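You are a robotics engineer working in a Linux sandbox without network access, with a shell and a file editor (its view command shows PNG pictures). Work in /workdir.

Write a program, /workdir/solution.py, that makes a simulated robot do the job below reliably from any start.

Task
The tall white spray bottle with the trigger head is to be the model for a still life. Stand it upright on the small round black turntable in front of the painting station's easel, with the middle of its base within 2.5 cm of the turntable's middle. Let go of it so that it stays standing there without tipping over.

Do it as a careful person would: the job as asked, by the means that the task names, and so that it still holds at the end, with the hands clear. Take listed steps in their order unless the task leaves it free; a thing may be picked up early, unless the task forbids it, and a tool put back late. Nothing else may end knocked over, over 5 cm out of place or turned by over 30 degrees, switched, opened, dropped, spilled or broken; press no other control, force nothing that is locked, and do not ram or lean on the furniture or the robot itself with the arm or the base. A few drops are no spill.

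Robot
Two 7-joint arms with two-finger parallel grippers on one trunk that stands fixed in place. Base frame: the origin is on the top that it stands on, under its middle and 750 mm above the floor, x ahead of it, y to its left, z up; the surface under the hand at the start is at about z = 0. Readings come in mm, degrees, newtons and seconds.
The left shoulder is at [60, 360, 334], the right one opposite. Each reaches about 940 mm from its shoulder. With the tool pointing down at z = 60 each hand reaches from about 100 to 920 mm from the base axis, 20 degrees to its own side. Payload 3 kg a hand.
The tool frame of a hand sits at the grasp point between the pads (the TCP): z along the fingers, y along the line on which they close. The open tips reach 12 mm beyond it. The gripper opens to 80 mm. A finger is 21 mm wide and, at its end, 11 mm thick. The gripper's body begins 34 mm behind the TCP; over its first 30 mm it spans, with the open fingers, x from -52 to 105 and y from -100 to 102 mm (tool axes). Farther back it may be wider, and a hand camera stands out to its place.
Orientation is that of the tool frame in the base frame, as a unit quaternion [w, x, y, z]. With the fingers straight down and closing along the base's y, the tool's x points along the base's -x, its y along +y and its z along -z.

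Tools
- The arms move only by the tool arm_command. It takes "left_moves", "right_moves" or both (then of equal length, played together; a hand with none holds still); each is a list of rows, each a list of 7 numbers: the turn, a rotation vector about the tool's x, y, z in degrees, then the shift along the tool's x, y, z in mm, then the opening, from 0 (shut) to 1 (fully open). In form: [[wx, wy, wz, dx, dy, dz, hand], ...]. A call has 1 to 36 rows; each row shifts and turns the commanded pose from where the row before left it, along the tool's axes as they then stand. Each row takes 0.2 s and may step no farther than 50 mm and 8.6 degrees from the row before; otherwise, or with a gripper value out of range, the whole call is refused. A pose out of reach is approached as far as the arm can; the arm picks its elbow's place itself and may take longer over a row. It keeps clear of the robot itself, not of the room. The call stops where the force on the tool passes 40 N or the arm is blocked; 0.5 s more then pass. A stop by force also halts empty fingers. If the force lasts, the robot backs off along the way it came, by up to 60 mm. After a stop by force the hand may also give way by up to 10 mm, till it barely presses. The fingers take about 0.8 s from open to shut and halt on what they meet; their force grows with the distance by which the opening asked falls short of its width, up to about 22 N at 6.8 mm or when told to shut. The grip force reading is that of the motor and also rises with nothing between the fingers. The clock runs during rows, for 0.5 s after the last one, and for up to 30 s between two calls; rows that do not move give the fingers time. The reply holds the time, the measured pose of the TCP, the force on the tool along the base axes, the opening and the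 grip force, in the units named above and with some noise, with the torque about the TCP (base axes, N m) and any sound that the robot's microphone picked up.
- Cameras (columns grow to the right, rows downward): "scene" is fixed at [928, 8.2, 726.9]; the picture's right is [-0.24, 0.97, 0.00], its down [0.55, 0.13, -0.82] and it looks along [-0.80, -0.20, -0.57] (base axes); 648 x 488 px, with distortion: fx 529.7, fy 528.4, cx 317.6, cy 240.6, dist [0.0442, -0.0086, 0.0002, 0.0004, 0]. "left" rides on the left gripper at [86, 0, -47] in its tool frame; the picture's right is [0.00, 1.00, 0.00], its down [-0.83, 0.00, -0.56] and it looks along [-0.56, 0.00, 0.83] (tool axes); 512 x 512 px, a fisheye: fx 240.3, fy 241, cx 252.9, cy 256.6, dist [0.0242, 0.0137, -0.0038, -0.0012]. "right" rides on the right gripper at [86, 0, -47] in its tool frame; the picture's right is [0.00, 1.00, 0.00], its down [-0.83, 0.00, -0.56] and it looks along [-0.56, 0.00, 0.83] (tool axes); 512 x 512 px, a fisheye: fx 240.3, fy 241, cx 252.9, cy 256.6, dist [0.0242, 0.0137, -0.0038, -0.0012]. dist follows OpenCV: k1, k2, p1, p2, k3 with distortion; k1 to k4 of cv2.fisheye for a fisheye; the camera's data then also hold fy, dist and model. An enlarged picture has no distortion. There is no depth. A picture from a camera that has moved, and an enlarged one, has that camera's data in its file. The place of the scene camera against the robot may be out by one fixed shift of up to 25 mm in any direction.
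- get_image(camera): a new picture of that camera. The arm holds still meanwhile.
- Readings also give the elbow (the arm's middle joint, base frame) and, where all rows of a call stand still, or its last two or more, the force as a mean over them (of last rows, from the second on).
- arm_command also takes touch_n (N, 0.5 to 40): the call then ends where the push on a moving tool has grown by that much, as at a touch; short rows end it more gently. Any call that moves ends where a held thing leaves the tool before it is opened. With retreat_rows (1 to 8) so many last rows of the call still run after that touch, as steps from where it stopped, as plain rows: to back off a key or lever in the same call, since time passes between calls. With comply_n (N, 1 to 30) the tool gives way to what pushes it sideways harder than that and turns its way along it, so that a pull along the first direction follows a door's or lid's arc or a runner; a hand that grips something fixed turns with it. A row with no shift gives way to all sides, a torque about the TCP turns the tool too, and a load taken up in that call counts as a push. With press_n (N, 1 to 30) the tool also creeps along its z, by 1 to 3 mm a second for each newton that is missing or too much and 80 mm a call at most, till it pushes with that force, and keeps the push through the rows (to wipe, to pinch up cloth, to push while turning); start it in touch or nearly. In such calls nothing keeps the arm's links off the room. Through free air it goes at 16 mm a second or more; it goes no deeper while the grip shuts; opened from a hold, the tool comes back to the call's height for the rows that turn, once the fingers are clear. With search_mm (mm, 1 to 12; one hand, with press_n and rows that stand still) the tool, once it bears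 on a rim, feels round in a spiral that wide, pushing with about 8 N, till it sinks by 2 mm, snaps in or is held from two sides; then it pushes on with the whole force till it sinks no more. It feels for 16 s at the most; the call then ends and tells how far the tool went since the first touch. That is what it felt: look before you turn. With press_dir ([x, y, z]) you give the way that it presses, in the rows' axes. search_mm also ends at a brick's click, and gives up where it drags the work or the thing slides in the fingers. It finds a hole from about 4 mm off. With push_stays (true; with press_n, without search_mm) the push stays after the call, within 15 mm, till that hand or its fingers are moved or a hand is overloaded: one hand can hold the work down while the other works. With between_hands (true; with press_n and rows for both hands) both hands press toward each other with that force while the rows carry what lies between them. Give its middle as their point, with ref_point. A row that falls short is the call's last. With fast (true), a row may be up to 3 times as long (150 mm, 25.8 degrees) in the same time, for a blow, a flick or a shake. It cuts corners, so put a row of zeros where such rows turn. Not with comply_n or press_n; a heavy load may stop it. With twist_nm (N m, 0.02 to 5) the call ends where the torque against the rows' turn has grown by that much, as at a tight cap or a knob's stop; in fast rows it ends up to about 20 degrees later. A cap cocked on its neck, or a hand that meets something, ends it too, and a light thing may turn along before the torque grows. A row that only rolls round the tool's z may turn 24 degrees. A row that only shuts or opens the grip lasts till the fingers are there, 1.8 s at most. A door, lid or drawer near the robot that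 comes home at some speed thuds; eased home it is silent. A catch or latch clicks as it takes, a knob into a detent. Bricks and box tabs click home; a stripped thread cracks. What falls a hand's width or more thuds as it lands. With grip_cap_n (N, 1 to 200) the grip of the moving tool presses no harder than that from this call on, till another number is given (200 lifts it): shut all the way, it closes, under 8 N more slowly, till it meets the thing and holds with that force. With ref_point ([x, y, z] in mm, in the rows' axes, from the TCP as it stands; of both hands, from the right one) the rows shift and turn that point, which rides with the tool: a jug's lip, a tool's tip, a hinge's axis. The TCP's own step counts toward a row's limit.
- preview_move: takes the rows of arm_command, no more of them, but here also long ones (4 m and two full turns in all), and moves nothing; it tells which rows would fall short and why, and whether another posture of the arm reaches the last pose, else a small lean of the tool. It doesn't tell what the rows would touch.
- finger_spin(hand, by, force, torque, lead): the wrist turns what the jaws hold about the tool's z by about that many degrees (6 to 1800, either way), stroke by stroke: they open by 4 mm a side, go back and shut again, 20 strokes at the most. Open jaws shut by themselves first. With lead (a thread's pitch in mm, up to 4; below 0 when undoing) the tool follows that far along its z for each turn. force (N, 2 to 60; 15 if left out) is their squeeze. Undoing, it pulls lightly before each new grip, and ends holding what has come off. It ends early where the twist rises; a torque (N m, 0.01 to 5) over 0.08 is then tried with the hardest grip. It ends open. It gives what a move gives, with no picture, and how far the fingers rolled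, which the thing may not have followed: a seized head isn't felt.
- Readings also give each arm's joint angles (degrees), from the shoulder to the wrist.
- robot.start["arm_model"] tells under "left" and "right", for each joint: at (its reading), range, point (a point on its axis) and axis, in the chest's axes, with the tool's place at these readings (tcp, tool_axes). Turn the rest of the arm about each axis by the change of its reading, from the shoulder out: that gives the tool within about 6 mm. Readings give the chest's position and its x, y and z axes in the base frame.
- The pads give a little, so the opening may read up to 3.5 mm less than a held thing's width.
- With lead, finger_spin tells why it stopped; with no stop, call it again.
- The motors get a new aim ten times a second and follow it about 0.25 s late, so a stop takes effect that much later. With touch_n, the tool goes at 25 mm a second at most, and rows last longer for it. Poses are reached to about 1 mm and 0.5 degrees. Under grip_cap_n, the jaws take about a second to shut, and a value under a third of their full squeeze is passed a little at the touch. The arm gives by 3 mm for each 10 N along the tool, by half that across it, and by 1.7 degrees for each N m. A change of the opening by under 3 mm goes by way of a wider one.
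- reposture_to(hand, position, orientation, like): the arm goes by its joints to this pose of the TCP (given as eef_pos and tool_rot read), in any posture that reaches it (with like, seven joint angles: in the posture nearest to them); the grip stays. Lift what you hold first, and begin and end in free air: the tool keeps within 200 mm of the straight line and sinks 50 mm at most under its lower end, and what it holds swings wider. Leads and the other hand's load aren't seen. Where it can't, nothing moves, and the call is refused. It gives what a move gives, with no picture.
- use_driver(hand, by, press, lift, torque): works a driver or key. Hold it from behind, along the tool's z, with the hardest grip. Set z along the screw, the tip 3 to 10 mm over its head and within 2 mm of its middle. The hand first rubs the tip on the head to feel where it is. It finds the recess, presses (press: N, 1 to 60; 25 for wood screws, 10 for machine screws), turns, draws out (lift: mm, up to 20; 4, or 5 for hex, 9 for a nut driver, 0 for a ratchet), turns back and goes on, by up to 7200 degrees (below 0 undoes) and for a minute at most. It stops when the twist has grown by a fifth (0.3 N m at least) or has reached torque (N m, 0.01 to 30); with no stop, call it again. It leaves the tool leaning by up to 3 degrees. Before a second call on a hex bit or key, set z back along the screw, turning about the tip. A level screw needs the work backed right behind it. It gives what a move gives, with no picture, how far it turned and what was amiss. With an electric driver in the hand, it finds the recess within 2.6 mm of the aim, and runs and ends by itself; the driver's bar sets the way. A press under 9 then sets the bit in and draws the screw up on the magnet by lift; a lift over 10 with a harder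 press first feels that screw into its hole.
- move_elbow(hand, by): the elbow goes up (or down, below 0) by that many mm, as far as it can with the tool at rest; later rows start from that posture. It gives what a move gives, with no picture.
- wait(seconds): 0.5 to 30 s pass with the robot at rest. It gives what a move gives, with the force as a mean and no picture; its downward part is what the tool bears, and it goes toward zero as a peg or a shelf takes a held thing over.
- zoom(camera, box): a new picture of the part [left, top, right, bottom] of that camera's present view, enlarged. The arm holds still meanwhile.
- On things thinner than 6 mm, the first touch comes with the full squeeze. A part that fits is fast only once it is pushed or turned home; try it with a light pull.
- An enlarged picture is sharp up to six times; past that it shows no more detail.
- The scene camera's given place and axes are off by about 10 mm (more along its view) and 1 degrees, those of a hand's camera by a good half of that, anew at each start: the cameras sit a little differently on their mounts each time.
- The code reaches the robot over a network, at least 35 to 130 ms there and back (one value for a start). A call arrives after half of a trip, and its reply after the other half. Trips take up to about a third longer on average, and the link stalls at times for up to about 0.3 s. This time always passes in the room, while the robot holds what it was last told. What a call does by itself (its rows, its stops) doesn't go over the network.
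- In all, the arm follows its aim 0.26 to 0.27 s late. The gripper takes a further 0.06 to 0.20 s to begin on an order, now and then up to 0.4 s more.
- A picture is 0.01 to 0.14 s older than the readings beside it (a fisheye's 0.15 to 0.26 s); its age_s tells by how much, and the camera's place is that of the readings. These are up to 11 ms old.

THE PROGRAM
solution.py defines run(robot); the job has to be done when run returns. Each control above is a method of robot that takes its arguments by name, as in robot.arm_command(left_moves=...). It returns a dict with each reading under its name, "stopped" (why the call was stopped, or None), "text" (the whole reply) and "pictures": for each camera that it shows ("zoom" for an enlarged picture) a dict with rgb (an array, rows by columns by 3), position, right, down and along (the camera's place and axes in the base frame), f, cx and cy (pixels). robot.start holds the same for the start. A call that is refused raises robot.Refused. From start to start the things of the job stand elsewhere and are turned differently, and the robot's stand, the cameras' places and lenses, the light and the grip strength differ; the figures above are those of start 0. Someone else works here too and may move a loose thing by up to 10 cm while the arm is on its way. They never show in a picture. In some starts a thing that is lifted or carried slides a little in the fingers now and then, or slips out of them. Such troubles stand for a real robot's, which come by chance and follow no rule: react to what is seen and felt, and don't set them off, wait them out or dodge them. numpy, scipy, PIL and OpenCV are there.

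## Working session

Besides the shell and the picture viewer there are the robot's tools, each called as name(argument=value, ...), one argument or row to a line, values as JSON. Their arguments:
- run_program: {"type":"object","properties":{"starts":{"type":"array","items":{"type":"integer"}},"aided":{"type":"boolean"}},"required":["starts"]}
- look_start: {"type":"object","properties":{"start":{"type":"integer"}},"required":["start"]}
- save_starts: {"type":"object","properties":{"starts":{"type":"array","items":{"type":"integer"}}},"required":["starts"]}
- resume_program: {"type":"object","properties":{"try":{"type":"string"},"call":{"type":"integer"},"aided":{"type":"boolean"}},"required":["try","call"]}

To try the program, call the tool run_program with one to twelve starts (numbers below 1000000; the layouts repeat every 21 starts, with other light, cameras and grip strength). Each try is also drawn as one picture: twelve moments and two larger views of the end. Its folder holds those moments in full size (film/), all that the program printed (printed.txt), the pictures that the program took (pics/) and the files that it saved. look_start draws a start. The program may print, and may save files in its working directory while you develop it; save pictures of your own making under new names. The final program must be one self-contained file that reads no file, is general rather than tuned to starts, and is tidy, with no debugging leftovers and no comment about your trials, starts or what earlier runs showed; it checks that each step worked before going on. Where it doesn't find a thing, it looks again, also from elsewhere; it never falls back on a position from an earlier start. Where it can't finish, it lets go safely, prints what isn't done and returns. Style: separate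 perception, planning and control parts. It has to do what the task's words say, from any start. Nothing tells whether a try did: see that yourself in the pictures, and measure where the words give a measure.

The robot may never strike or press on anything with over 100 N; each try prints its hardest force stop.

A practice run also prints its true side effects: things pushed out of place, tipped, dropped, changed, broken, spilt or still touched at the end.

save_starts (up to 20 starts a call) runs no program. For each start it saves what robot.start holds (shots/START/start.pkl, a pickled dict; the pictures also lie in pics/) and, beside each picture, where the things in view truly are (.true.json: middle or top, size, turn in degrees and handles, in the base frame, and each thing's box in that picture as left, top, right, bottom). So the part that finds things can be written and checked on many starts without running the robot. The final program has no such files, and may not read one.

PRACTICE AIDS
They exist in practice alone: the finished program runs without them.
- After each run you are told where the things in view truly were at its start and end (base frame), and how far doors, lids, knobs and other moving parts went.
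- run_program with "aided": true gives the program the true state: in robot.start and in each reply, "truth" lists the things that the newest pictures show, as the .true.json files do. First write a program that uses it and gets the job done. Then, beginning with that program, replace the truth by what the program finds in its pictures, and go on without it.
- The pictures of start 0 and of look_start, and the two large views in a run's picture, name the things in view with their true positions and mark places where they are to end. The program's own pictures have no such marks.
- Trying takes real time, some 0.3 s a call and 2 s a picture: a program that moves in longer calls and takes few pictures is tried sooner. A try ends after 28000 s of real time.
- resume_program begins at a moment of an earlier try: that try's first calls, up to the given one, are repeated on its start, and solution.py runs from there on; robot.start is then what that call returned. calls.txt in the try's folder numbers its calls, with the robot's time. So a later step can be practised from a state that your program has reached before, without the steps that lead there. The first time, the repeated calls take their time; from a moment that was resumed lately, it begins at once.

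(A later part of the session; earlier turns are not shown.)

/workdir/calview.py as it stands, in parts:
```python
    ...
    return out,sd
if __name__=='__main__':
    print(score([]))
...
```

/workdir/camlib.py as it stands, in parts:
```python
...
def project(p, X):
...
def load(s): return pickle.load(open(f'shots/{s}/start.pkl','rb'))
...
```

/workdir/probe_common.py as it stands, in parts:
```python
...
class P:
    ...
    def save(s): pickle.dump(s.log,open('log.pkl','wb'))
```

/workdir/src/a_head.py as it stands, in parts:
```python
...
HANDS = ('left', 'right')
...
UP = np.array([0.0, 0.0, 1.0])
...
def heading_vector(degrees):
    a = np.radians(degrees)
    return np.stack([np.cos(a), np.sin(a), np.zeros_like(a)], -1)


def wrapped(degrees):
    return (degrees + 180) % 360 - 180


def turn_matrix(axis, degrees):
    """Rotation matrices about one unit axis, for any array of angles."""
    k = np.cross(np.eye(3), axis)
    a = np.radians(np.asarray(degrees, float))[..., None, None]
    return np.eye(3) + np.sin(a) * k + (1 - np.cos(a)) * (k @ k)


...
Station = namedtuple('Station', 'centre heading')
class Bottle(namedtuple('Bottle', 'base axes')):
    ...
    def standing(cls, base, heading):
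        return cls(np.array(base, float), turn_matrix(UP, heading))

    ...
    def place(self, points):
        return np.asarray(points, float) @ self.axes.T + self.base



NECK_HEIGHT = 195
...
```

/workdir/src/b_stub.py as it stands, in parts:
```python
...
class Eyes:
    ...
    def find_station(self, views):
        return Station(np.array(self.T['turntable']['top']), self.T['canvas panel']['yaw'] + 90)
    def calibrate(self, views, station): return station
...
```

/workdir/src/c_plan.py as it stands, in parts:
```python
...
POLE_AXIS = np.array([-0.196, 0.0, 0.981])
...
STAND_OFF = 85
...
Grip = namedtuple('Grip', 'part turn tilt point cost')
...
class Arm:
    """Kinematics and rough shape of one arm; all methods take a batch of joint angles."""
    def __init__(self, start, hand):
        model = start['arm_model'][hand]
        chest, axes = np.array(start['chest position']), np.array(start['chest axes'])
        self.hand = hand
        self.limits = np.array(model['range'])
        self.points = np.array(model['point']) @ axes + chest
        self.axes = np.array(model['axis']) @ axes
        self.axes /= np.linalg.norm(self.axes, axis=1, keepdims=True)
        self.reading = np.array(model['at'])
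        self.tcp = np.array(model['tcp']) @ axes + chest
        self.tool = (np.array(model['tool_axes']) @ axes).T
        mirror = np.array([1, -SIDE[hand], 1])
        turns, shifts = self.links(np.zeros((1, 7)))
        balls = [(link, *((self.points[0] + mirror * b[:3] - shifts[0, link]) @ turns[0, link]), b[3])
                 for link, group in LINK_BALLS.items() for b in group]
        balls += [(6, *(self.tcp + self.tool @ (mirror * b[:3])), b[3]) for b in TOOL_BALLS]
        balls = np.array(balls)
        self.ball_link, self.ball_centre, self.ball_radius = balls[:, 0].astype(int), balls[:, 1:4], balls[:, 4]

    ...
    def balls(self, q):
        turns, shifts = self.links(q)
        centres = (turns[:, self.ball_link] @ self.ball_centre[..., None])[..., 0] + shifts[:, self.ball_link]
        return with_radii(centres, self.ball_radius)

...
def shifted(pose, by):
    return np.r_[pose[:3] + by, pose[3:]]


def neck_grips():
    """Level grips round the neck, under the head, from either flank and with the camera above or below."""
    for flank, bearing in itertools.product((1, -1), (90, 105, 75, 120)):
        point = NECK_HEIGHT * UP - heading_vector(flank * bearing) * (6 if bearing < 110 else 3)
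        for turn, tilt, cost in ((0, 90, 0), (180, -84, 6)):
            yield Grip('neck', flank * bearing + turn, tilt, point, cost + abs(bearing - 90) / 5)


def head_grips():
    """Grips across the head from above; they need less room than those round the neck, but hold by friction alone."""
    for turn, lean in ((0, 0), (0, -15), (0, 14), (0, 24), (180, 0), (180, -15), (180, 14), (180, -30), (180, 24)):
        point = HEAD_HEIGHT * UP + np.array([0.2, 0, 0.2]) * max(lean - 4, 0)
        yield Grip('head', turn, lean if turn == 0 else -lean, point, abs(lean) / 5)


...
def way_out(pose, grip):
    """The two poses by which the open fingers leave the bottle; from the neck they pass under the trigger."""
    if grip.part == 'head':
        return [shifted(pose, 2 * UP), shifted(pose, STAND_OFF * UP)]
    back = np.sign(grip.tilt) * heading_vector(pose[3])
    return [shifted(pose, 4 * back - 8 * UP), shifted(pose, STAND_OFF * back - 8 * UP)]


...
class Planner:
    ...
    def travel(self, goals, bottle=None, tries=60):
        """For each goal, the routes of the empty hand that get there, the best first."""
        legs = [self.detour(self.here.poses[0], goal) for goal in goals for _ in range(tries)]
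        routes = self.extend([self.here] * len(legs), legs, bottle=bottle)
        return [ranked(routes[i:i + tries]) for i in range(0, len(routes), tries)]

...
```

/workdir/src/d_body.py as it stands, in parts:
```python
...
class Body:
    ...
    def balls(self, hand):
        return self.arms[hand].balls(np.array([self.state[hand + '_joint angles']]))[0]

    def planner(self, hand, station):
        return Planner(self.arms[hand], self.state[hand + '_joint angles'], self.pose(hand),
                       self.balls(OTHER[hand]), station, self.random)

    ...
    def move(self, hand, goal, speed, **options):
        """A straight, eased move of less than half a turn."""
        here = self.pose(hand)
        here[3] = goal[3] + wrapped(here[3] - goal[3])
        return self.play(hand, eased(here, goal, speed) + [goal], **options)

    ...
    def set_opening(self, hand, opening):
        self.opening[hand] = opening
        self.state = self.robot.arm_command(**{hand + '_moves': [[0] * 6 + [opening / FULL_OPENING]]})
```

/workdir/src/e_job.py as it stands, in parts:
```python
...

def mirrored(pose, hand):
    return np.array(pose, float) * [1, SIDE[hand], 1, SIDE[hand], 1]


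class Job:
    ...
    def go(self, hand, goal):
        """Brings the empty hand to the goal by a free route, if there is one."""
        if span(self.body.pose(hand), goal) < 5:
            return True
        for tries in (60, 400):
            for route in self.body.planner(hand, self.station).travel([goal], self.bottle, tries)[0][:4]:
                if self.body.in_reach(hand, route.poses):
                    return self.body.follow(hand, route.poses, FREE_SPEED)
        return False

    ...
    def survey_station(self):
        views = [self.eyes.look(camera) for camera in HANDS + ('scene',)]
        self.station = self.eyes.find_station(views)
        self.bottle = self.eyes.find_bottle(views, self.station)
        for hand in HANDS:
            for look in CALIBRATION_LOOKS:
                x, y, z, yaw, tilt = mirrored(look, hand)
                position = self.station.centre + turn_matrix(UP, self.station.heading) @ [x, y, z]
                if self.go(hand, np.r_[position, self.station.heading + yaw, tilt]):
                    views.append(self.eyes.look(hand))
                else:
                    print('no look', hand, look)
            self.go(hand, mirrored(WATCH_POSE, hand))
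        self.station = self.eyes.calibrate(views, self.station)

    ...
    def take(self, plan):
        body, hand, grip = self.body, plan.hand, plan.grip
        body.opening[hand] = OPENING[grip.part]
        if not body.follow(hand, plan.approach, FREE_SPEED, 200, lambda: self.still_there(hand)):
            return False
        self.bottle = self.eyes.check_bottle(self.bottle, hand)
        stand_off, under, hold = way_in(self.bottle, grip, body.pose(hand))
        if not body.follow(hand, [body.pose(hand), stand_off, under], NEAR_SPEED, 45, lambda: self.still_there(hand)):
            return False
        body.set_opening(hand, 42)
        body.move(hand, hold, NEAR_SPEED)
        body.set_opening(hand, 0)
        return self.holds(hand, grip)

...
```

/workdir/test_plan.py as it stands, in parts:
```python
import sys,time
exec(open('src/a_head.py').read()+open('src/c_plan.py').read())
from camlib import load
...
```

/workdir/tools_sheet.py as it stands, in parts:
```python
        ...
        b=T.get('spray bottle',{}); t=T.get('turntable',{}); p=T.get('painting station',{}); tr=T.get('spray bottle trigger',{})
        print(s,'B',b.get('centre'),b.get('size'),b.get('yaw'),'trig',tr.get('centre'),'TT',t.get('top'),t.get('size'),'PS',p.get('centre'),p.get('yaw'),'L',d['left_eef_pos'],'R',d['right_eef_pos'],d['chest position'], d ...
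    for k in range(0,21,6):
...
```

View /workdir/tmp/v.png

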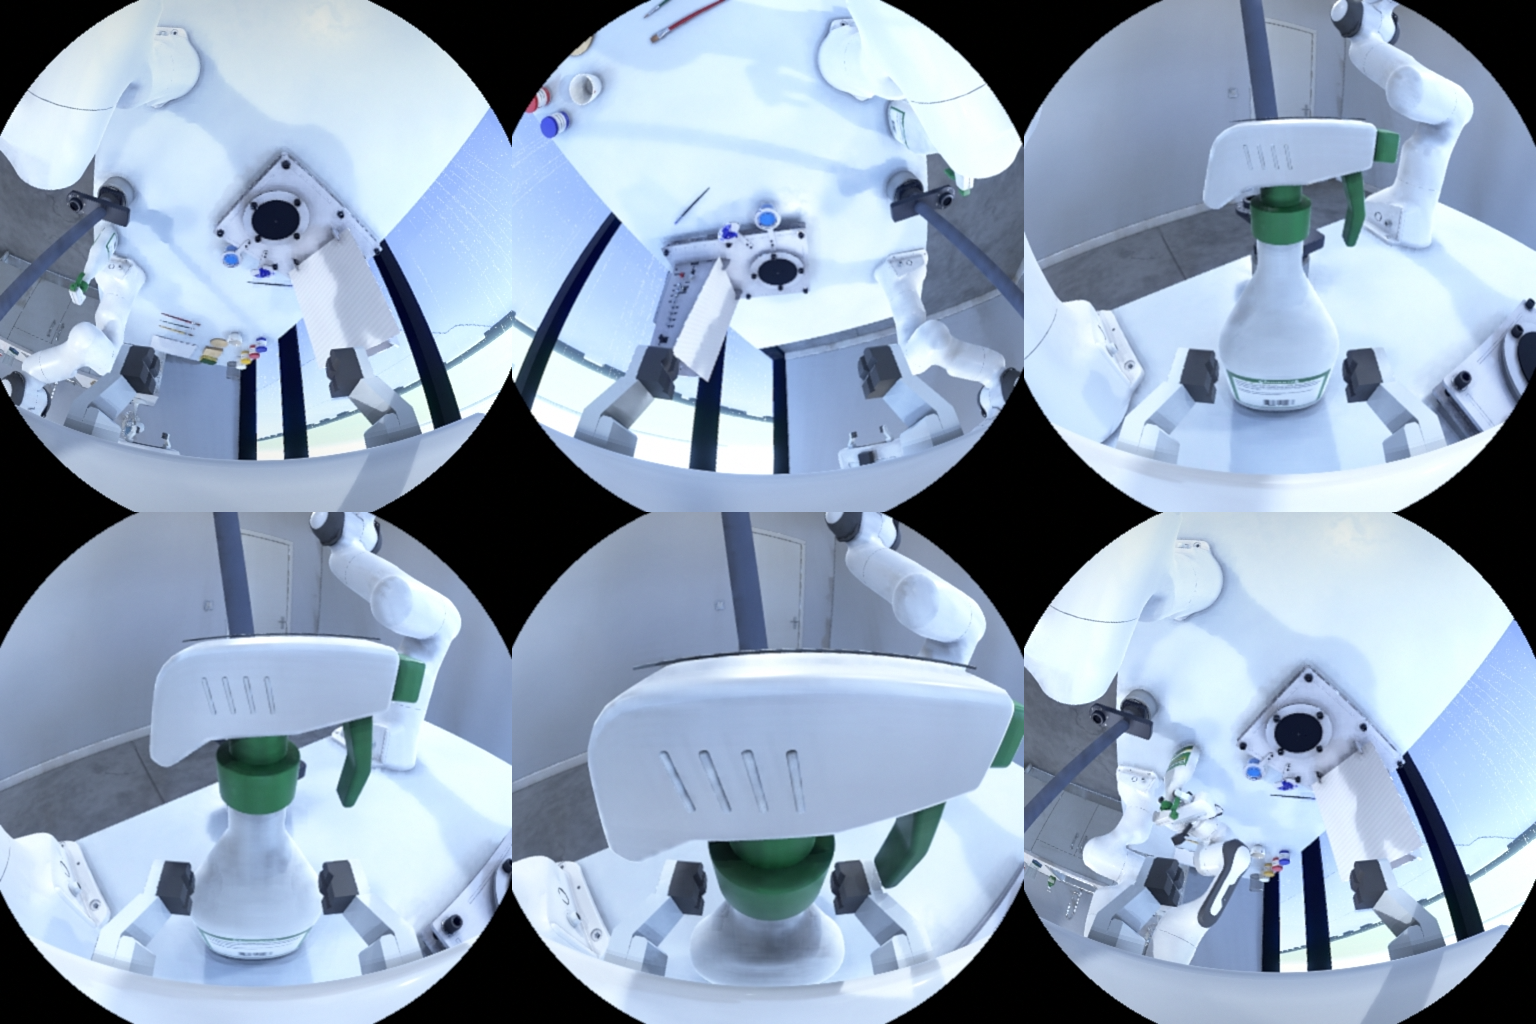

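```bash
cd /workdir; python - <<'E'
from camlib import *
from scipy.spatial.transform import Rotation as Rot
L=pickle.load(open('runs/012_start11/log.pkl','rb'))['log']
ims=[]
for i in (52,56):
    l=L[i]; p=l['picture']; s=l['state']; w,x,y,z=s['right_tool_rot']; R=Rot.from_quat([x,y,z,w]).as_matrix(); t=np.array(s['right_eef_pos'])
    k=6
    u,v=np.meshgrid(np.arange(-60,60,1/k),np.arange(30,-45,-1/k))
    X=np.stack([10.5+0*u,u,v],-1)@R.T+t
    uv=project(p,X.reshape(-1,3)).reshape(*u.shape,2).astype(np.float32)
    im=cv2.remap(p['rgb'],uv[...,0],uv[...,1],cv2.INTER_CUBIC)
    for a in range(-60,60,10): cv2.line(im,((a+60)*k,0),((a+60)*k,900),(255,0,0),1); cv2.putText(im,str(a),((a+60)*k+2,12),0,.4,(255,0,0))
    for a in range(30,-45,-10): cv2.line(im,(0,(30-a)*k),(900,(30-a)*k),(255,0,0),1); cv2.putText(im,str(a),(2,(30-a)*k-2),0,.4,(255,0,0))
    ims.append(im); print(s['right_grip_width'],l['bottle'],t)
Image.fromarray(np.hstack(ims)).save('tmp/v.png')
E
for s in 0 14 23; do grep -E ' (41|42|29|30)\.[0-9] ' runs/012_start$s/moves.txt | cut -c1-110; done
```

```text
53.7 {'name': 'spray bottle', 'centre': [171.0, -128.0, 135.0], 'size': [111.0, 58.0, 270.0], 'yaw': -126.0, 'tilt': 0, 'foot_top_z': [0.0, 270.0]} [ 234.2 -177.1  186. ]
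53.7 {'name': 'spray bottle', 'centre': [171.0, -128.0, 135.0], 'size': [111.0, 58.0, 270.0], 'yaw': -126.0, 'tilt': 0, 'foot_top_z': [0.0, 270.0]} [ 168.9 -129.2  186.2]
85.6 r [ 330. -435.  195.   45.   90.] err [ 0.   0.5 -1.9] [0.1, -0.5, -6.0] 41.7 [4.3, 20.5, 7.5, 136.7, -36
92.2 r [ 330. -435.  295.   45.   90.] err [ 0.1  0.2 -1.5] [-0.7, 0.8, -8.1] 30.2 [5.0, 6.1, 8.4, 138.4, -37.
94.8 r [ 308. -370.  372.   32.   90.] err [ 0.2 -0.  -0.9] [1.4, 0.6, -8.1] 30.1 [6.7, 0.8, 9.7, 131.0, -22.6
98.4 r [ 294. -266.  372.   -5.   90.] err [0.1 0.4 0. ] [0.2, 0.1, -8.5] 30.1 [3.4, 2.9, 4.2, 127.9, 17.8, 13
101.9 r [ 280. -163.  372.  -41.   90.] err [-0.1 -0.3 -0.8] [0.3, -0.7, -8.4] 30.1 [1.1, -11.6, 2.8, 147.0, 5
104.9 r [251. -24. 333. -51.  90.] err [-0.5 -0.7 -1. ] [-0.5, 0.0, -8.0] 30.1 [11.5, -12.4, 14.9, 154.8, 81.7
107.9 r [222. 114. 295. -62.  90.] err [-1.   0.2 -1.3] [-0.1, 0.8, -7.6] 29.8 [23.1, -1.3, 27.7, 149.2, 109.6
110.5 r [222. 114. 250. -62.  90.] err [-0.9  0.6 10.3] [-0.3, 0.6, -7.1] 29.8 [23.1, 5.0, 27.5, 148.2, 109.0,
111.7 r [221. 115. 215. -62.  90.] err [ 0.1 -0.4 45. ] [1.0, 0.3, -6.1] 29.8 [23.1, 5.0, 27.5, 148.2, 108.9, 
114.8 r [223. 111. 252. -62.  90.] err [ 0.1 -0.1 -0.3] [-0.4, 0.2, 0.1] 42.0 [22.7, 6.3, 27.1, 148.2, 108.2, 
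110.5 r [-109.  -82.  254.   90.  -15.] err [-0.3  0.7 -0.5] [0.9, -0.7, 0.1] 42.1 [65.5, -83.0, 66.1, 166.6, 
129.9 r [190.  -0. 256.  53. -15.] err [-0.2 -0.1  0.2] [0.3, 0.3, 0.3] 41.9 [37.4, -35.6, 39.5, 163.3, 30.1, 
171.7 r [183.   1. 195. -36.  90.] err [0.6 0.  0.3] [-0.7, -0.2, -5.4] 41.9 [19.3, 14.9, 18.9, 148.3, 72.7, 9
176.6 r [183.   1. 295. -36.  90.] err [ 0.9  0.3 -0.6] [0.4, 0.0, -7.8] 29.6 [18.1, -3.5, 19.4, 151.7, 76.1, 
179.0 r [257.  23. 348. -45.  90.] err [ 0.4 -0.5 -0.7] [-0.5, 0.3, -7.6] 29.6 [15.8, -5.6, 16.8, 145.3, 81.4,
181.6 r [319. -66. 348. -56.  90.] err [ 0.9 -0.2  1.4] [0.8, 0.4, -7.6] 29.6 [7.6, -8.6, 7.8, 148.6, 76.0, 10
185.8 r [ 387.  124.  295. -101.   90.] err [-0.9 -1.2  2.3] [-0.5, -1.0, -7.6] 30.1 [23.0, 2.6, 24.9, 142.3, 
188.5 r [ 387.  124.  250. -101.   90.] err [ 0.9 -0.3  9.6] [0.1, -0.2, -5.7] 30.1 [22.8, 8.8, 24.3, 141.8, 1
189.7 r [ 388.  124.  215. -101.   90.] err [ 0.2  0.1 45. ] [-0.4, -0.5, -4.6] 30.1 [22.8, 8.9, 24.3, 141.7, 
192.0 r [ 387.  120.  252. -101.   90.] err [-0.6  0.   0.2] [2.6, 0.9, 2.3] 42.5 [22.6, 9.6, 24.1, 142.3, 143
99.5 r [ 180. -262.  195.    0.   90.] err [ 0.4 -0.4 -1.9] [-0.2, 0.0, -5.3] 41.9 [-105.9, -23.3, 126.0, 149.
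105.0 r [ 180. -262.  295.    0.   90.] err [-0.4  0.4 -0.4] [0.4, -0.2, -7.8] 30.1 [-103.3, 10.3, 116.6, 151.
108.8 r [ 280. -168.  309.  -38.   90.] err [-0.4  0.2 -0.3] [0.4, 0.3, -8.0] 30.1 [-108.7, 5.5, 114.3, 147.3,
112.1 r [357. -27. 309. -58.  90.] err [-0.1  0.2 -1. ] [0.1, 1.2, -7.9] 29.4 [-97.2, -5.7, 116.3, 142.0, 82.6
115.9 r [436. 174. 295. -95.  90.] err [ 0.8 -0.5 -1.4] [-0.5, 0.0, -7.8] 29.0 [-87.7, -19.9, 131.8, 129.0, 13
118.4 r [436. 174. 250. -95.  90.] err [ 0.5 -0.3 12.2] [-0.2, 0.1, -5.4] 29.0 [-89.9, -24.5, 134.0, 129.0, 14
119.7 r [437. 174. 217. -95.  90.] err [-0.1 -0.1 45. ] [-0.8, 0.0, -3.4] 29.0 [-89.8, -24.6, 133.8, 129.1, 14
122.1 r [437. 170. 254. -95.  90.] err [-0.1 -0.4  0. ] [-0.1, -0.6, 0.1] 42.1 [-90.1, -25.4, 133.9, 129.7, 14
```

View /workdir/tmp/v.png

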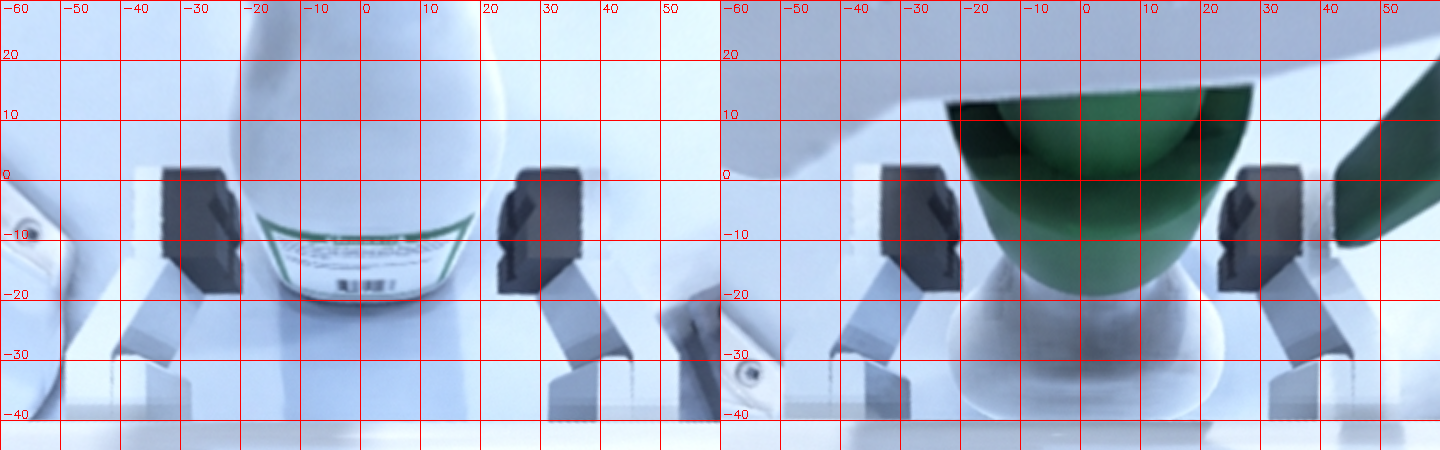

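```bash
cd /workdir; python - <<'E'
s=open('src/c_plan.py').read()
a=s.index("    for flank, bearing in itertools.product((1, -1), (90, 105, 75, 120)):"); b=s.index("def head_grips")
s=s[:a]+'''    for flank, bearing in itertools.product((1, -1), (90, 105, 120)):
        point = NECK_HEIGHT * UP - 4 * heading_vector(flank * bearing)
        yield Grip('neck', flank * bearing, 90, point, abs(bearing - 105) / 7)
        if bearing < 120:
            yield Grip('neck', flank * bearing + 180, -84, point, 6)


'''+s[b:]
s=s.replace("return [shifted(pose, 4 * back - 8 * UP), shifted(pose, STAND_OFF * back - 8 * UP)]","return [shifted(pose, 2 * back - 8 * UP), shifted(pose, STAND_OFF * back - 8 * UP)]")
open('src/c_plan.py','w').write(s)
s=open('src/e_job.py').read()
s=s.replace("""        body.set_opening(hand, 42)
        body.move(hand, hold""","""        body.set_opening(hand, 34)
        body.move(hand, hold""")
s=s.replace("""        body.set_opening(hand, 42)
        body.move(hand, under""","""        body.set_opening(hand, max(body.width(hand) + 4, 34))
        body.move(hand, under""")
s=s.replace("""            for route in self.body.planner(hand, self.station).travel([goal], self.bottle, tries)[0][:4]:
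""","""            routes = self.body.planner(hand, self.station).travel([goal], self.bottle, tries)[0]
            for route in sorted(routes, key=lambda route: route.cost + contortion(route.joints))[:4]:
""")
s=s.replace("def mirrored","""def contortion(joints):
    \"\"\"A cost for postures with the elbow swung far round, which leave few ways on.\"\"\"
    return (abs(joints[0]) + abs(joints[2])) / 15


def mirrored""")
s=s.replace("HANDS + ('scene',)","HANDS")
open('src/e_job.py','w').write(s)
E
cat src/a_head.py src/b_stub.py src/c_plan.py src/d_body.py src/e_job.py > solution.py
cat > src/b_see.py <<'E'


# -------------------------------------------------------------- perception

DISC_RADIUS, DISC_TOP = 65.0, 65.0
PICTURE_RADIUS = 275
REACH = ((-260, -820), (760, 820))
# Marks in the station's axes: x toward the easel, from the middle of the turntable's top.
SCREWS = [(76, 0, 6), (-76, 0, 6), (0, 76, 6), (0, -76, 6), (-88, 130, -13), (-88, -130, -13), (120, 130, -13)]
BLUE_MARKS = [(0, -198, -15), (112, -172, -10)]


def ring(radius, z, count=16):
    return radius * heading_vector(np.arange(count) * 360 / count) + z * UP


def prism(profile, half_width):
    return np.array([(x, y, z) for x, z in profile for y in (-half_width, half_width)], float)


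# The bottle's top as convex parts (corners, is it green), with x toward the nozzle and z up from the base.
BOTTLE_PARTS = [
    (np.r_[ring(14, 183), ring(13.5, 206)], False),
    (np.r_[ring(16.3, 206), ring(16.3, 226)], True),
    (np.r_[ring(10.7, 226), ring(10.7, 238)], True),
    (prism([(33, 245), (40, 247), (46.5, 221), (39.5, 221)], 6.5), True),
    (prism([(39.5, 221), (46.5, 221), (44.5, 202), (37.5, 203)], 6.5), True),
    (prism([(45, 252), (58.3, 252), (58.3, 267.5), (45, 267.5)], 8), True),
    (prism([(-38.5, 232), (-35, 228), (-16, 237.5), (-16, 267), (-28, 263), (-33, 255)], 12), False),
    (prism([(-16, 237.5), (12.5, 239), (43, 248), (44.5, 267), (41, 269), (-16, 267)], 11.5), False),
]
PART_CORNERS = np.concatenate([corners for corners, _ in BOTTLE_PARTS])
PART_ENDS = np.cumsum([len(corners) for corners, _ in BOTTLE_PARTS])[:-1]
PART_MIDDLES = np.array([corners.mean(0) for corners, _ in BOTTLE_PARTS])
COLLAR, NOZZLE = PART_MIDDLES[1], PART_MIDDLES[5]


class View:
    """One fisheye picture with its geometry, its colour maps and how far each pixel sees before a ball blocks it."""

    def __init__(self, picture, hand, blockers):
        self.hand = hand
        self.focal = np.array([picture['f'], picture['fy']])
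        self.middle = np.array([picture['cx'], picture['cy']])
        self.bend = np.r_[picture['dist'][::-1], 1]
        self.given = np.array(picture['position']), np.array([picture[axis] for axis in ('right', 'down', 'along')])
        self.correct(np.zeros(6))
        height, width = picture['rgb'].shape[:2]
        pixels = np.stack(np.meshgrid(np.arange(1.5, width, 4), np.arange(1.5, height, 4)), -1)
        inside = np.linalg.norm(pixels - self.middle, axis=-1) < PICTURE_RADIUS
        self.sight = cv2.resize(sight(self.position, self.rays(pixels), blockers) * inside, (width, height),
                                interpolation=cv2.INTER_NEAREST)
        rgb = picture['rgb'].astype(np.float32)
        neutral = rgb[::4, ::4][inside]
        neutral = neutral[(neutral.max(1) < 250) & (neutral.min(1) > 40)]
        rgb /= np.median(neutral / neutral[:, 1:2], axis=0) * np.percentile(rgb[::4, ::4, 1][inside], 80)
        red, green, blue = rgb.transpose(2, 0, 1)
        self.light = green
        self.green = (green - np.maximum(red, blue) - 0.015).clip(min=0) * (4 - 4 * green).clip(0, 1)
        self.blue = (blue - red).clip(min=0)

    def correct(self, error):
        """Shifts (mm) and turns (degrees) the camera in its own axes."""
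        position, axes = self.given
        self.position = position + error[:3] @ axes
        self.axes = Rotation.from_rotvec(error[3:], degrees=True).as_matrix().T @ axes

    def project(self, points):
        local = (points - self.position) @ self.axes.T
        aside = np.linalg.norm(local[..., :2], axis=-1, keepdims=True) + 1e-9
        angle = np.arctan2(aside, local[..., 2:]).clip(max=1.5)
        return local[..., :2] / aside * angle * np.polyval(self.bend, angle ** 2) * self.focal + self.middle

    def rays(self, pixels):
        flat = (pixels - self.middle) / self.focal
        bent = angle = np.linalg.norm(flat, axis=-1, keepdims=True) + 1e-9
        for _ in range(6):
            angle = bent / np.polyval(self.bend, angle ** 2)
        return np.concatenate([flat / bent * np.sin(angle), np.cos(angle)], -1) @ self.axes

    def at_height(self, pixels, z):
        rays = self.rays(pixels)
        return self.position + rays * (z - self.position[2]) / rays[..., 2:]

    def distance(self, points):
        return np.linalg.norm(points - self.position, axis=-1)

    def sample(self, image, points):
        """The image's values at the points; nan where they are hidden or out of the picture."""
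        where = np.moveaxis(self.project(points), -1, 0)[::-1]
        seen = map_coordinates(self.sight, where, order=0) > self.distance(points)
        return np.where(seen, map_coordinates(image, where, order=1), np.nan)


def sight(origin, rays, balls):
    """How far each ray gets before it meets one of the balls."""
    offsets = balls[:, :3] - origin
    along = rays @ offsets.T
    met = (along > 0) & ((offsets ** 2).sum(1) - along ** 2 < balls[:, 3] ** 2)
    return np.where(met, along, 1e4).min(-1).astype(np.float32)


def spot_disc(view):
    """The middle of the best dark disc with a light rim round it, or None."""
    cell = 4
    xs, ys = (np.arange(low, high, cell) for low, high in zip(*REACH))
    plane = np.stack([*np.meshgrid(xs, ys), np.full((len(ys), len(xs)), DISC_TOP)], -1)
    dark = np.nan_to_num((2.5 - 5 * view.sample(view.light, plane)).clip(0, 1), nan=0.5)
    radius = cell * np.hypot(*np.mgrid[-25:26, -25:26])
    core, rim = radius < DISC_RADIUS - 5, (radius > DISC_RADIUS + 6) & (radius < DISC_RADIUS + 30)
    match = cv2.filter2D(dark, -1, core / core.sum() - rim / rim.sum())
    return plane.reshape(-1, 3)[match.argmax()] if match.max() > 0.72 else None


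def disc_outline(view, centre, margin):
    """Pixels where the dark disc meets its light rim, sought within the margin of where they should be."""
    radii = DISC_RADIUS + np.linspace(-margin, margin, 61)
    spokes = centre + ring(1, 0, 120)[:, None] * radii[:, None]
    light = view.sample(view.light, spokes)
    inner, outer = light[:, :8].mean(1), light[:, -8:].mean(1)
    usable = ~np.isnan(light).any(1) & (inner < 0.35) & (outer > 2 * inner) & (outer > inner + 0.2)
    light, spokes, half = light[usable], spokes[usable], (inner + outer)[usable] / 2
    rows, first = np.arange(len(light)), (light > half[:, None]).argmax(1).clip(min=1)
    share = (half - light[rows, first - 1]) / (light[rows, first] - light[rows, first - 1] + 1e-9)
    return view.project(spokes[rows, first - 1] + share.clip(0, 1)[:, None] * (spokes[rows, first] - spokes[rows, first - 1]))


def outline_misfit(view, outline, centre):
    """By how many pixels each point lies outside the outline of the disc, which is 3 mm thick."""
    radius = np.minimum(*[np.linalg.norm(view.at_height(outline, centre[2] - depth)[:, :2] - centre[:2], axis=1)
                          for depth in (0, 3)])
    return (radius - DISC_RADIUS) * view.focal[0] / view.distance(centre)


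def fit_disc(views, centre):
    """The disc's middle from its outline near the given one, or None if too little of it shows."""
    for margin in (16, 8):
        outlines = [disc_outline(view, centre, margin) for view in views]
        if sum(map(len, outlines)) < 25:
            return None
        fit = least_squares(lambda x: np.concatenate([outline_misfit(view, outline, np.r_[x[:2], centre[2]]) - x[2]
                                                      for view, outline in zip(views, outlines)] + [x[2:]]),
                            np.r_[centre[:2], 0], loss='cauchy', f_scale=0.3)
        centre = np.r_[fit.x[:2], centre[2]]
    return centre if np.median(np.abs(fit.fun)) < 0.6 else None


def calibrate(views):
    """The disc's middle and each hand camera's error of place, from views of the disc; None if they disagree."""
    sightings = [(view, spot_disc(view)) for view in views]
    sightings = [(view, fit_disc([view], centre)) for view, centre in sightings if centre is not None]
    sightings = [(view, centre) for view, centre in sightings if centre is not None]
    if not sightings:
        return None
    typical = np.median([centre for _, centre in sightings], axis=0)
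    outlines = [(view, disc_outline(view, centre, 7)) for view, centre in sightings
                if np.linalg.norm(centre - typical) < 50]
    spread = np.r_[100, 100, 1, np.tile([5, 5, 8, 0.6, 0.6, 0.6, 0.7], 2)]
    first_guess = np.r_[typical, np.zeros(14)]

    def misfit(x):
        parts = [0.3 * (x - first_guess) / spread]
        for view, outline in outlines:
            *error, edge_bias = x[3:].reshape(2, 7)[HANDS.index(view.hand)]
            view.correct(np.array(error))
            parts.append(outline_misfit(view, outline, x[:3]) - edge_bias)
        return np.concatenate(parts)

    fit = least_squares(misfit, first_guess, loss='soft_l1', f_scale=0.3, x_scale=spread)
    if np.median(np.abs(misfit(fit.x))) > 0.5:
        return None
    return fit.x[:3], dict(zip(HANDS, fit.x[3:].reshape(2, 7)[:, :6]))


def station_heading(views, centre):
    """The way from the turntable to the easel, by the station's black screws and blue paint; None if unclear."""
    headings = np.arange(-180, 180)
    turns = turn_matrix(UP, headings).transpose(0, 2, 1)
    match = np.zeros(len(headings))
    for view in views:
        dark = 1 - cv2.GaussianBlur(view.light, (0, 0), 1.5).clip(max=0.7) / 0.7
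        for image, marks in ((dark, SCREWS), (cv2.GaussianBlur(view.blue, (0, 0), 3), BLUE_MARKS)):
            match += np.nan_to_num(view.sample(image, np.array(marks) @ turns + centre)).sum(1)
    best = headings[match.argmax()]
    rival = match[np.abs(wrapped(headings - best)) > 30].max()
    return float(best) if match.max() > rival + 0.2 * len(views) else None


class Patch:
    """The part of a view round the top of a supposed bottle, for comparing its green with that of the model."""

    def __init__(self, view, bottle, margin):
        self.view = view
        corners = view.project(bottle.place(PART_CORNERS))
        distance = view.distance(bottle.place(COLLAR))
        pixels_a_mm = view.focal[0] / distance
        self.corner = np.floor(corners.min(0) - margin * pixels_a_mm).astype(int).clip(0, 504)
        right, bottom = np.maximum(np.ceil(corners.max(0) + margin * pixels_a_mm).astype(int), self.corner + 8)
        window = np.s_[self.corner[1]:bottom, self.corner[0]:right]
        self.open = view.sight[window] > distance
        self.seen = view.green[window] * self.open
        self.light = view.light[window]
        self.fine = int(np.clip(round(2 / pixels_a_mm), 1, 5))
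        self.pixels_a_mm = pixels_a_mm

    def model(self, bottle):
        """What share of each pixel the bottle's green parts cover."""
        height, width = self.seen.shape
        canvas = np.zeros((height * self.fine, width * self.fine), np.uint8)
        corners = (self.view.project(bottle.place(PART_CORNERS)) - self.corner + 0.5) * self.fine - 0.5
        outlines = np.split(np.round(16 * corners).astype(np.int32), PART_ENDS)
        for i in np.argsort(-self.view.distance(bottle.place(PART_MIDDLES))):
            cv2.fillConvexPoly(canvas, cv2.convexHull(outlines[i]), 255 * BOTTLE_PARTS[i][1], cv2.LINE_8, 4)
        return cv2.resize(canvas, (width, height), interpolation=cv2.INTER_AREA).astype(np.float32) / 255 * self.open

    def compare(self, bottle, blur):
        """The seen and the modelled green, both blurred by so many mm and scaled to unit length."""
        sigma = max(blur * self.pixels_a_mm, 0.8)
        seen = cv2.GaussianBlur(self.seen, (0, 0), sigma).ravel()
        model = cv2.GaussianBlur(self.model(bottle), (0, 0), np.hypot(sigma, 0.8)).ravel()
        model_size = np.linalg.norm(model) + 1e-6
        return seen / max(np.linalg.norm(seen), FAINTEST_GREEN * model_size), model / model_size

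    def weight(self, bottle):
        """How much this patch can tell: nothing if most of the green is hidden, more the larger it shows."""
        area = self.model(bottle).sum()
        return np.sqrt(area) if area > max(450 * self.pixels_a_mm ** 2, 25) else 0.0


FAINTEST_GREEN = 0.035
GOOD_MATCH = 0.75


def bottle_match(views, bottle, blur):
    """From 0 to 1, how well the views agree with the bottle standing there; None if none of them could tell."""
    total = weights = 0.0
    for patch in (Patch(view, bottle, 20) for view in views):
        weight = patch.weight(bottle)
        if weight:
            total, weights = total + weight * np.dot(*patch.compare(bottle, blur)), weights + weight
    return total / weights if weights else None


def fit_bottle(views, bottle):
    """The standing bottle near the given one that agrees best with the views."""
    for blur in (8, 4, 1.5):
        patches = [Patch(view, bottle, 12 + 2 * blur) for view in views]
        patches = [(patch, patch.weight(bottle)) for patch in patches]
        patches = [(patch, weight) for patch, weight in patches if weight]
        if not patches:
            break
        x = np.r_[bottle.base[:2], bottle.heading]

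        def placed(x):
            return Bottle.standing(np.r_[x[:2], bottle.base[2]], x[2])

        def misfit(x):
            return np.concatenate([weight * np.subtract(*patch.compare(placed(x), blur)) for patch, weight in patches])

        def slopes(x):
            return np.stack([(misfit(x + step) - misfit(x - step)) / blur for step in np.eye(3) * blur / 2], 1)

        bottle = placed(least_squares(misfit, x, slopes, max_nfev=8, bounds=(x - 4 * blur, x + 4 * blur)).x)
    return bottle


def bottle_guesses(view, station):
    """Bottles, on the table or the turntable, whose collar or nozzle would be one of the view's green spots."""
    green = cv2.GaussianBlur(view.green, (0, 0), 1.5) * (view.sight > 0)
    rows, columns = np.nonzero((green >= cv2.dilate(green, np.ones((7, 7)))) & (green > FAINTEST_GREEN / 2))
    strongest = np.argsort(-green[rows, columns])[:20]
    for pixel, part, z in itertools.product(np.c_[columns, rows][strongest], (COLLAR, NOZZLE), (0, station.centre[2])):
        point = view.at_height(pixel, z + part[2])
        for heading in range(0, 360, 30):
            base = point - turn_matrix(UP, heading) @ part
            on_disc = np.linalg.norm(base[:2] - station.centre[:2]) < DISC_RADIUS
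            if on_disc == (z > 0) and (base[:2] > REACH[0]).all() and (base[:2] < REACH[1]).all():
                yield Bottle.standing(base, heading)


def find_bottle(views, station):
    """The standing bottle that the views show, or None."""
    guesses = [guess for view in views for guess in bottle_guesses(view, station)]
    guesses.sort(key=lambda guess: -(bottle_match(views, guess, 7) or 0))
    fitted = [fit_bottle(views, guess) for guess in guesses[:10]]
    matches = [bottle_match(views, bottle, 2) or 0 for bottle in fitted]
    LAST[:] = list(zip(matches, fitted))
    return fitted[np.argmax(matches)] if matches and max(matches) > GOOD_MATCH else None
LAST = []
E
sed -i 's/^from scipy.spatial.transform import Rotation/from scipy.ndimage import map_coordinates\nfrom scipy.optimize import least_squares\nfrom scipy.spatial.transform import Rotation/' src/a_head.py
cat > test_see.py <<'E'
import sys,time,pickle,glob
exec(open('src/a_head.py').read()+open('src/b_see.py').read()+open('src/c_plan.py').read())
np.set_printoptions(precision=1,suppress=True,linewidth=200)
POLE=np.array([[*(POLE_AXIS*z),20] for z in range(110,1100,25)])
def blockers(arms,state,hand):
    out=[POLE]
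    for h in HANDS:
        b=arms[h].balls(np.array([state[h+'_joint angles']]))[0]
        if h==hand: b=b[(arms[h].ball_link<6)|(np.arange(len(b))>=len(b)-9)]
        out.append(b)
    return np.concatenate(out)
def true_bottle(l):
    b=l['bottle']; h=b['yaw']+180
    return Bottle.standing(np.r_[b['centre'][:2],b['foot_top_z'][0]]-3*heading_vector(h),h)
def load(run):
    D=pickle.load(open(run+'/log.pkl','rb')); arms={h:Arm(D['start'],h) for h in HANDS}
    L=[l for l in D['log'] if l['camera']!='scene']
    for l in L: l['view']=View(l['picture'],l['camera'],blockers(arms,l['state'],l['camera']))
    return D,L
def diff(a,b): return np.r_[a.base-b.base,wrapped(a.heading-b.heading)]
if __name__=='__main__':
  for run in sys.argv[1:]:
    D,L=load(run); c=np.array(D['T']['turntable']['top']); hd=D['T']['canvas panel']['yaw']+90
    n=[l['tag'] for l in L].index('check')-2
    t=time.time(); V=[l['view'] for l in L[:n]]
    print(run,n,[None if spot_disc(v) is None else (spot_disc(v)-c)[:2] for v in V], station_heading(V[:2],fit_disc(V[:2],spot_disc(V[0])) if fit_disc(V[:2],spot_disc(V[0])) is not None else spot_disc(V[0])))
    centre,err=calibrate(V)
    for l in L: l['view'].correct(err[l['camera']])
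    h=station_heading(V,centre)
    print('  centre',centre-c,'heading',h-hd,err,round(time.time()-t,1))
    st=Station(centre,h)
    i=0
    while i<len(L):
        G=[l for l in L[i:i+2] if l['tag']==L[i]['tag'] and l['state']['clock']==L[i]['state']['clock']]; i+=len(G)
        tb=true_bottle(G[-1]); V=[l['view'] for l in G]; t=time.time()
        if G[0]['tag']=='look':
            if len(G)<2: continue
            b=find_bottle(V,st); far=[m for m,x in LAST if np.abs(diff(x,tb)).max()>20]
            print('  find',None if b is None else diff(b,tb),round(max(m for m,x in LAST),2),'rival',round(max(far+[0]),2),'true',[round(bottle_match([v],tb,2) or -1,2) for v in V],round(time.time()-t,1))
        else:
            b=fit_bottle(V,Bottle.standing(tb.base+[4,-4,0],tb.heading+5))
            print('  ',G[0]['tag'],diff(b,tb),[round(bottle_match([v],b,2) or -1,2) for v in V],round(time.time()-t,1))
E
OMP_NUM_THREADS=1 python test_see.py runs/012_start0 runs/012_start11 runs/012_start14 runs/012_start23
```

```text
runs/012_start0 5 [array([-5., 11.]), array([3., 7.]), array([-5., -1.]), array([-1.,  3.]), array([ 3., -1.])] 30.0
  centre [1.3 2.4 0.2] heading -1.0 {'left': array([ 2.3,  3.2,  3.6, -0.4,  0.2, -0.2]), 'right': array([-0.2,  0. , 10.2,  0.5,  0.4, -0.4])} 3.5
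  find [ 0.6 -0.7  0.  -0.1] 0.92 rival 0.88 true [np.float32(0.96), np.float32(0.89)] 2.6
  find [ -87.3   29.3    0.  -127.7] 0.89 rival 0.89 true [np.float32(0.96), np.float32(0.82)] 2.4
   check [ 0.5 -0.2  0.   0. ] [np.float32(0.95), np.float32(0.85)] 0.2
   check [ 0.7  0.6  0.  -0.1] [np.float32(0.94), np.float32(0.92)] 0.2
   check [-1.3  0.8  0.  -2.8] [np.float32(0.95), np.float32(0.92)] 0.2
   check [0.4 3.7 0.  1.1] [np.float32(0.79), np.float32(0.92)] 0.4
   check [ 1.3  3.3  0.  -0.4] [np.float32(0.92), np.float32(0.97)] 0.8
   check [ 0.7  2.9  0.  -0.9] [np.float32(0.93), np.float32(0.97)] 0.9
   near [ 0.8  2.7  0.  -1.9] [np.float32(0.97)] 0.9
   check [1.3 3.9 0.  0.4] [np.float32(0.92), np.float32(0.97)] 2.2
   check [1.3 4.4 0.  0.6] [np.float32(0.89), np.float32(0.96)] 3.9
   after [ 2.8 -0.9  0.  -0.6] [np.float32(0.91), np.float32(0.93)] 0.9
  find [0.5 0.7 0.2 0.3] 0.85 rival 0.81 true [np.float32(0.96), np.float32(0.67)] 3.9
   check [ 0.2  0.8  0.  -0.3] [np.float32(0.96), np.float32(0.72)] 0.2
runs/012_start11 6 [array([  0., -10.]), array([ 0., -2.]), array([12.,  2.]), array([ -4., -10.]), array([8., 6.]), array([8., 2.])] -15.0
  centre [3.2 0.5 1.3] heading 0.0 {'left': array([ 6.9, -4.9, -9.5,  0.1, -0. , -0.2]), 'right': array([-0.8,  0.4,  0.2, -0.2, -0.1, -0.1])} 4.9
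  find [ -1.1 -11.1   0.    0.9] 0.98 rival 0.8 true [np.float32(0.89), np.float32(0.89)] 2.8
  find [-1.6  2.4  0.  -2. ] 0.91 rival 0.62 true [np.float32(0.89), np.float32(0.9)] 3.4
   check [-1.5  2.3  0.  -2. ] [np.float32(0.86), np.float32(0.94)] 0.2
   check [-1.2  1.5  0.  -3.1] [np.float32(0.88), np.float32(0.93)] 0.2
   check [-1.3  1.5  0.  -3.3] [np.float32(0.88), np.float32(0.93)] 0.2
   check [-1.5  1.1  0.  -0.7] [np.float32(0.85), np.float32(0.96)] 0.2
   check [-1.8  0.3  0.  -0.1] [np.float32(0.86), np.float32(0.96)] 0.3
   check [-2.1  0.1  0.   0.1] [np.float32(0.85), np.float32(0.96)] 0.2
   check [-1.8 -0.8  0.   0.2] [np.float32(0.87), np.float32(0.95)] 0.2
   check [-0.2 -1.3  0.  -0.3] [np.float32(0.91), np.float32(0.96)] 0.2
   check [-1.6 -3.2  0.  -2. ] [np.float32(0.93), np.float32(0.98)] 0.6
   near [ 0.  -3.   0.  -0.3] [np.float32(0.98)] 0.3
   check [-0.8 -6.9  0.  -1.7] [np.float32(0.95), np.float32(0.98)] 0.6
   check [-0.3 -8.2  0.  -0.9] [np.float32(0.95), np.float32(0.84)] 0.7
   after [ 1.6 -3.6  0.   4.5] [np.float32(0.91), np.float32(0.97)] 0.4
  find [2.2 1.5 0.  2.8] 0.85 rival 0.69 true [np.float32(0.89), np.float32(0.79)] 2.8
   check [1.8 1.1 0.  1.8] [np.float32(0.88), np.float32(0.83)] 0.2
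   check [2.6 4.5 0.  2.9] [np.float32(0.82), np.float32(0.83)] 0.2
   check [3.8 4.8 0.  2.5] [np.float32(0.81), np.float32(0.88)] 0.3
   check [5.1 3.1 0.  2.8] [np.float32(0.83), np.float32(0.87)] 0.3
   check [ 5.9 -0.4  0.   2.2] [np.float32(0.87), np.float32(0.89)] 0.4
   check [ 5.6 -3.1  0.   0.2] [np.float32(0.87), np.float32(0.91)] 0.4
   check [ 6.1 -1.7  0.   2.3] [np.float32(0.88), np.float32(0.94)] 0.9
   near [ 6.2 -1.9  0.   2. ] [np.float32(0.94)] 0.7
   check [ 6.8 -2.3  0.   2.4] [np.float32(0.88), np.float32(0.93)] 1.3
   check [ 6.9 -1.3  0.   2.1] [np.float32(0.88), np.float32(0.91)] 3.5
   after [ 0.9 -5.3  0.  -3.2] [np.float32(0.67), np.float32(0.91)] 0.9
  find [3.9 0.1 1.3 1.6] 0.85 rival 0.65 true [np.float32(0.76), np.float32(0.81)] 3.7
   check [ 3.9 -0.3  0.   1.5] [np.float32(0.84), np.float32(0.87)] 0.2
runs/012_start14 6 [array([-6.,  2.]), array([-2., 14.]), array([-2.,  2.]), array([-6., -2.]), array([6., 6.]), array([ 6., -6.])] -15.0
  centre [ 1.8  0.3 -5.9] heading 0.0 {'left': array([-1.2, -0.4, -5.4, -0.3,  0.8, -0.6]), 'right': array([ 1.4, -4.7, 24.2,  0.7, -0.1,  0.4])} 4.5
  find [ 6.3 -4.4  0.   1.7] 0.96 rival 0.63 true [np.float32(0.81), np.float32(0.86)] 2.8
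  find [ 5.6 -4.4  0.   1.1] 0.96 rival 0.62 true [np.float32(0.77), np.float32(0.88)] 2.5
   check [ 5.6 -4.4  0.   1.1] [np.float32(0.97), np.float32(0.95)] 0.2
   check [ 6.1 -2.4  0.  -0.1] [np.float32(0.97), np.float32(0.93)] 0.2
   check [ -4.8  -4.5   0.  -12.4] [np.float32(0.98), -1] 0.1
   check [ 3.1 -1.4  0.  -3.1] [np.float32(0.97), np.float32(0.94)] 0.2
   check [ 1.6 -1.5  0.  -0.8] [np.float32(0.88), np.float32(0.95)] 0.3
   check [ -4.4  -4.4   0.  -12.1] [np.float32(0.98), -1] 0.1
   check [ -3.8  -5.    0.  -10.9] [np.float32(0.98), -1] 0.1
   near [ 4. -4.  0.  5.] [-1] 0.0
   check [ -3.6  -5.3   0.  -10. ] [np.float32(0.98), -1] 0.1
   check [ -5.6  -4.7   0.  -12.6] [np.float32(0.98), -1] 0.1
   after [4.3 0.6 0.  2.4] [np.float32(0.94), -1] 0.1
  find [ 2.9 -2.3  0.   1.2] 0.88 rival 0.6 true [np.float32(0.89), np.float32(0.78)] 2.8
   check [ 3.  -2.3  0.   1.1] [np.float32(0.92), np.float32(0.82)] 0.2
   check [ 0.1 -3.3  0.   0.7] [np.float32(0.87), np.float32(0.89)] 0.2
   check [-0.8 -2.6  0.   0.7] [np.float32(0.86), np.float32(0.88)] 0.3
   check [-1.1 -0.3  0.   0.4] [np.float32(0.86), np.float32(0.88)] 0.4
   check [-2.   3.3  0.  -2.7] [np.float32(0.87), np.float32(0.96)] 1.0
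   check [-2.   3.7  0.  -3.1] [np.float32(0.88), np.float32(0.96)] 1.1
   near [-2.   4.1  0.  -1.1] [np.float32(0.96)] 1.1
   check [-0.7  3.8  0.   0. ] [np.float32(0.86), np.float32(0.94)] 2.9
   check [0.2 3.2 0.  0. ] [np.float32(0.89), np.float32(0.95)] 3.8
   after [2.8 2.4 0.  0.8] [np.float32(0.88), np.float32(0.9)] 0.9
  find [ 2.  -0.5 -5.9  2.1] 0.9 rival 0.34 true [np.float32(0.86), np.float32(0.86)] 3.6
   check [0.9 1.8 0.  0.6] [np.float32(0.9), np.float32(0.86)] 0.2
runs/012_start23 6 [array([0., 8.]), array([-16., -16.]), array([ 4., -4.]), array([4., 4.]), array([-4.,  8.]), array([-12.,   0.])] -15.0
  centre [ 3.1  0.7 -0.9] heading -1.0 {'left': array([-5.8, -1. ,  6.6, -0.4,  0.4,  0.2]), 'right': array([-3.9, 12.8, -9.1,  0.1, -0.5,  0.3])} 4.5
  find [ 4.  -3.9  0.   0.4] 0.97 rival 0.78 true [np.float32(0.9), -1] 2.2
  find [ 3.5 -3.8  0.  -0.6] 0.96 rival 0.51 true [np.float32(0.9), -1] 2.2
   check [ 3.6 -3.9  0.  -0.2] [np.float32(0.96), -1] 0.1
   check [ 3.3 -3.   0.  -0.5] [np.float32(0.97), -1] 0.1
   check [3.  1.8 0.  0.8] [np.float32(0.94), np.float32(0.91)] 0.2
   check [3.8 1.2 0.  0.8] [np.float32(0.95), np.float32(0.91)] 0.2
   check [ 4.1  1.1  0.  -0.3] [np.float32(0.96), np.float32(0.95)] 0.2
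   check [ 5.1  0.2  0.  -1.3] [np.float32(0.93), np.float32(0.95)] 0.4
   check [5.7 1.  0.  0.4] [np.float32(0.94), np.float32(0.96)] 0.6
   near [ 6.   0.7  0.  -1. ] [np.float32(0.96)] 0.5
   check [6.  1.2 0.  1.4] [np.float32(0.94), np.float32(0.95)] 1.3
   check [6.1 1.2 0.  1.5] [np.float32(0.93), np.float32(0.95)] 2.3
   after [ 1.8 -4.1  0.   3. ] [np.float32(0.81), np.float32(0.88)] 0.7
  find [ 5.1 -0.4 -0.9  0.5] 0.93 rival 0.63 true [np.float32(0.85), np.float32(0.88)] 4.1
   check [ 4.8 -0.   0.   0.2] [np.float32(0.95), np.float32(0.91)] 0.2
```

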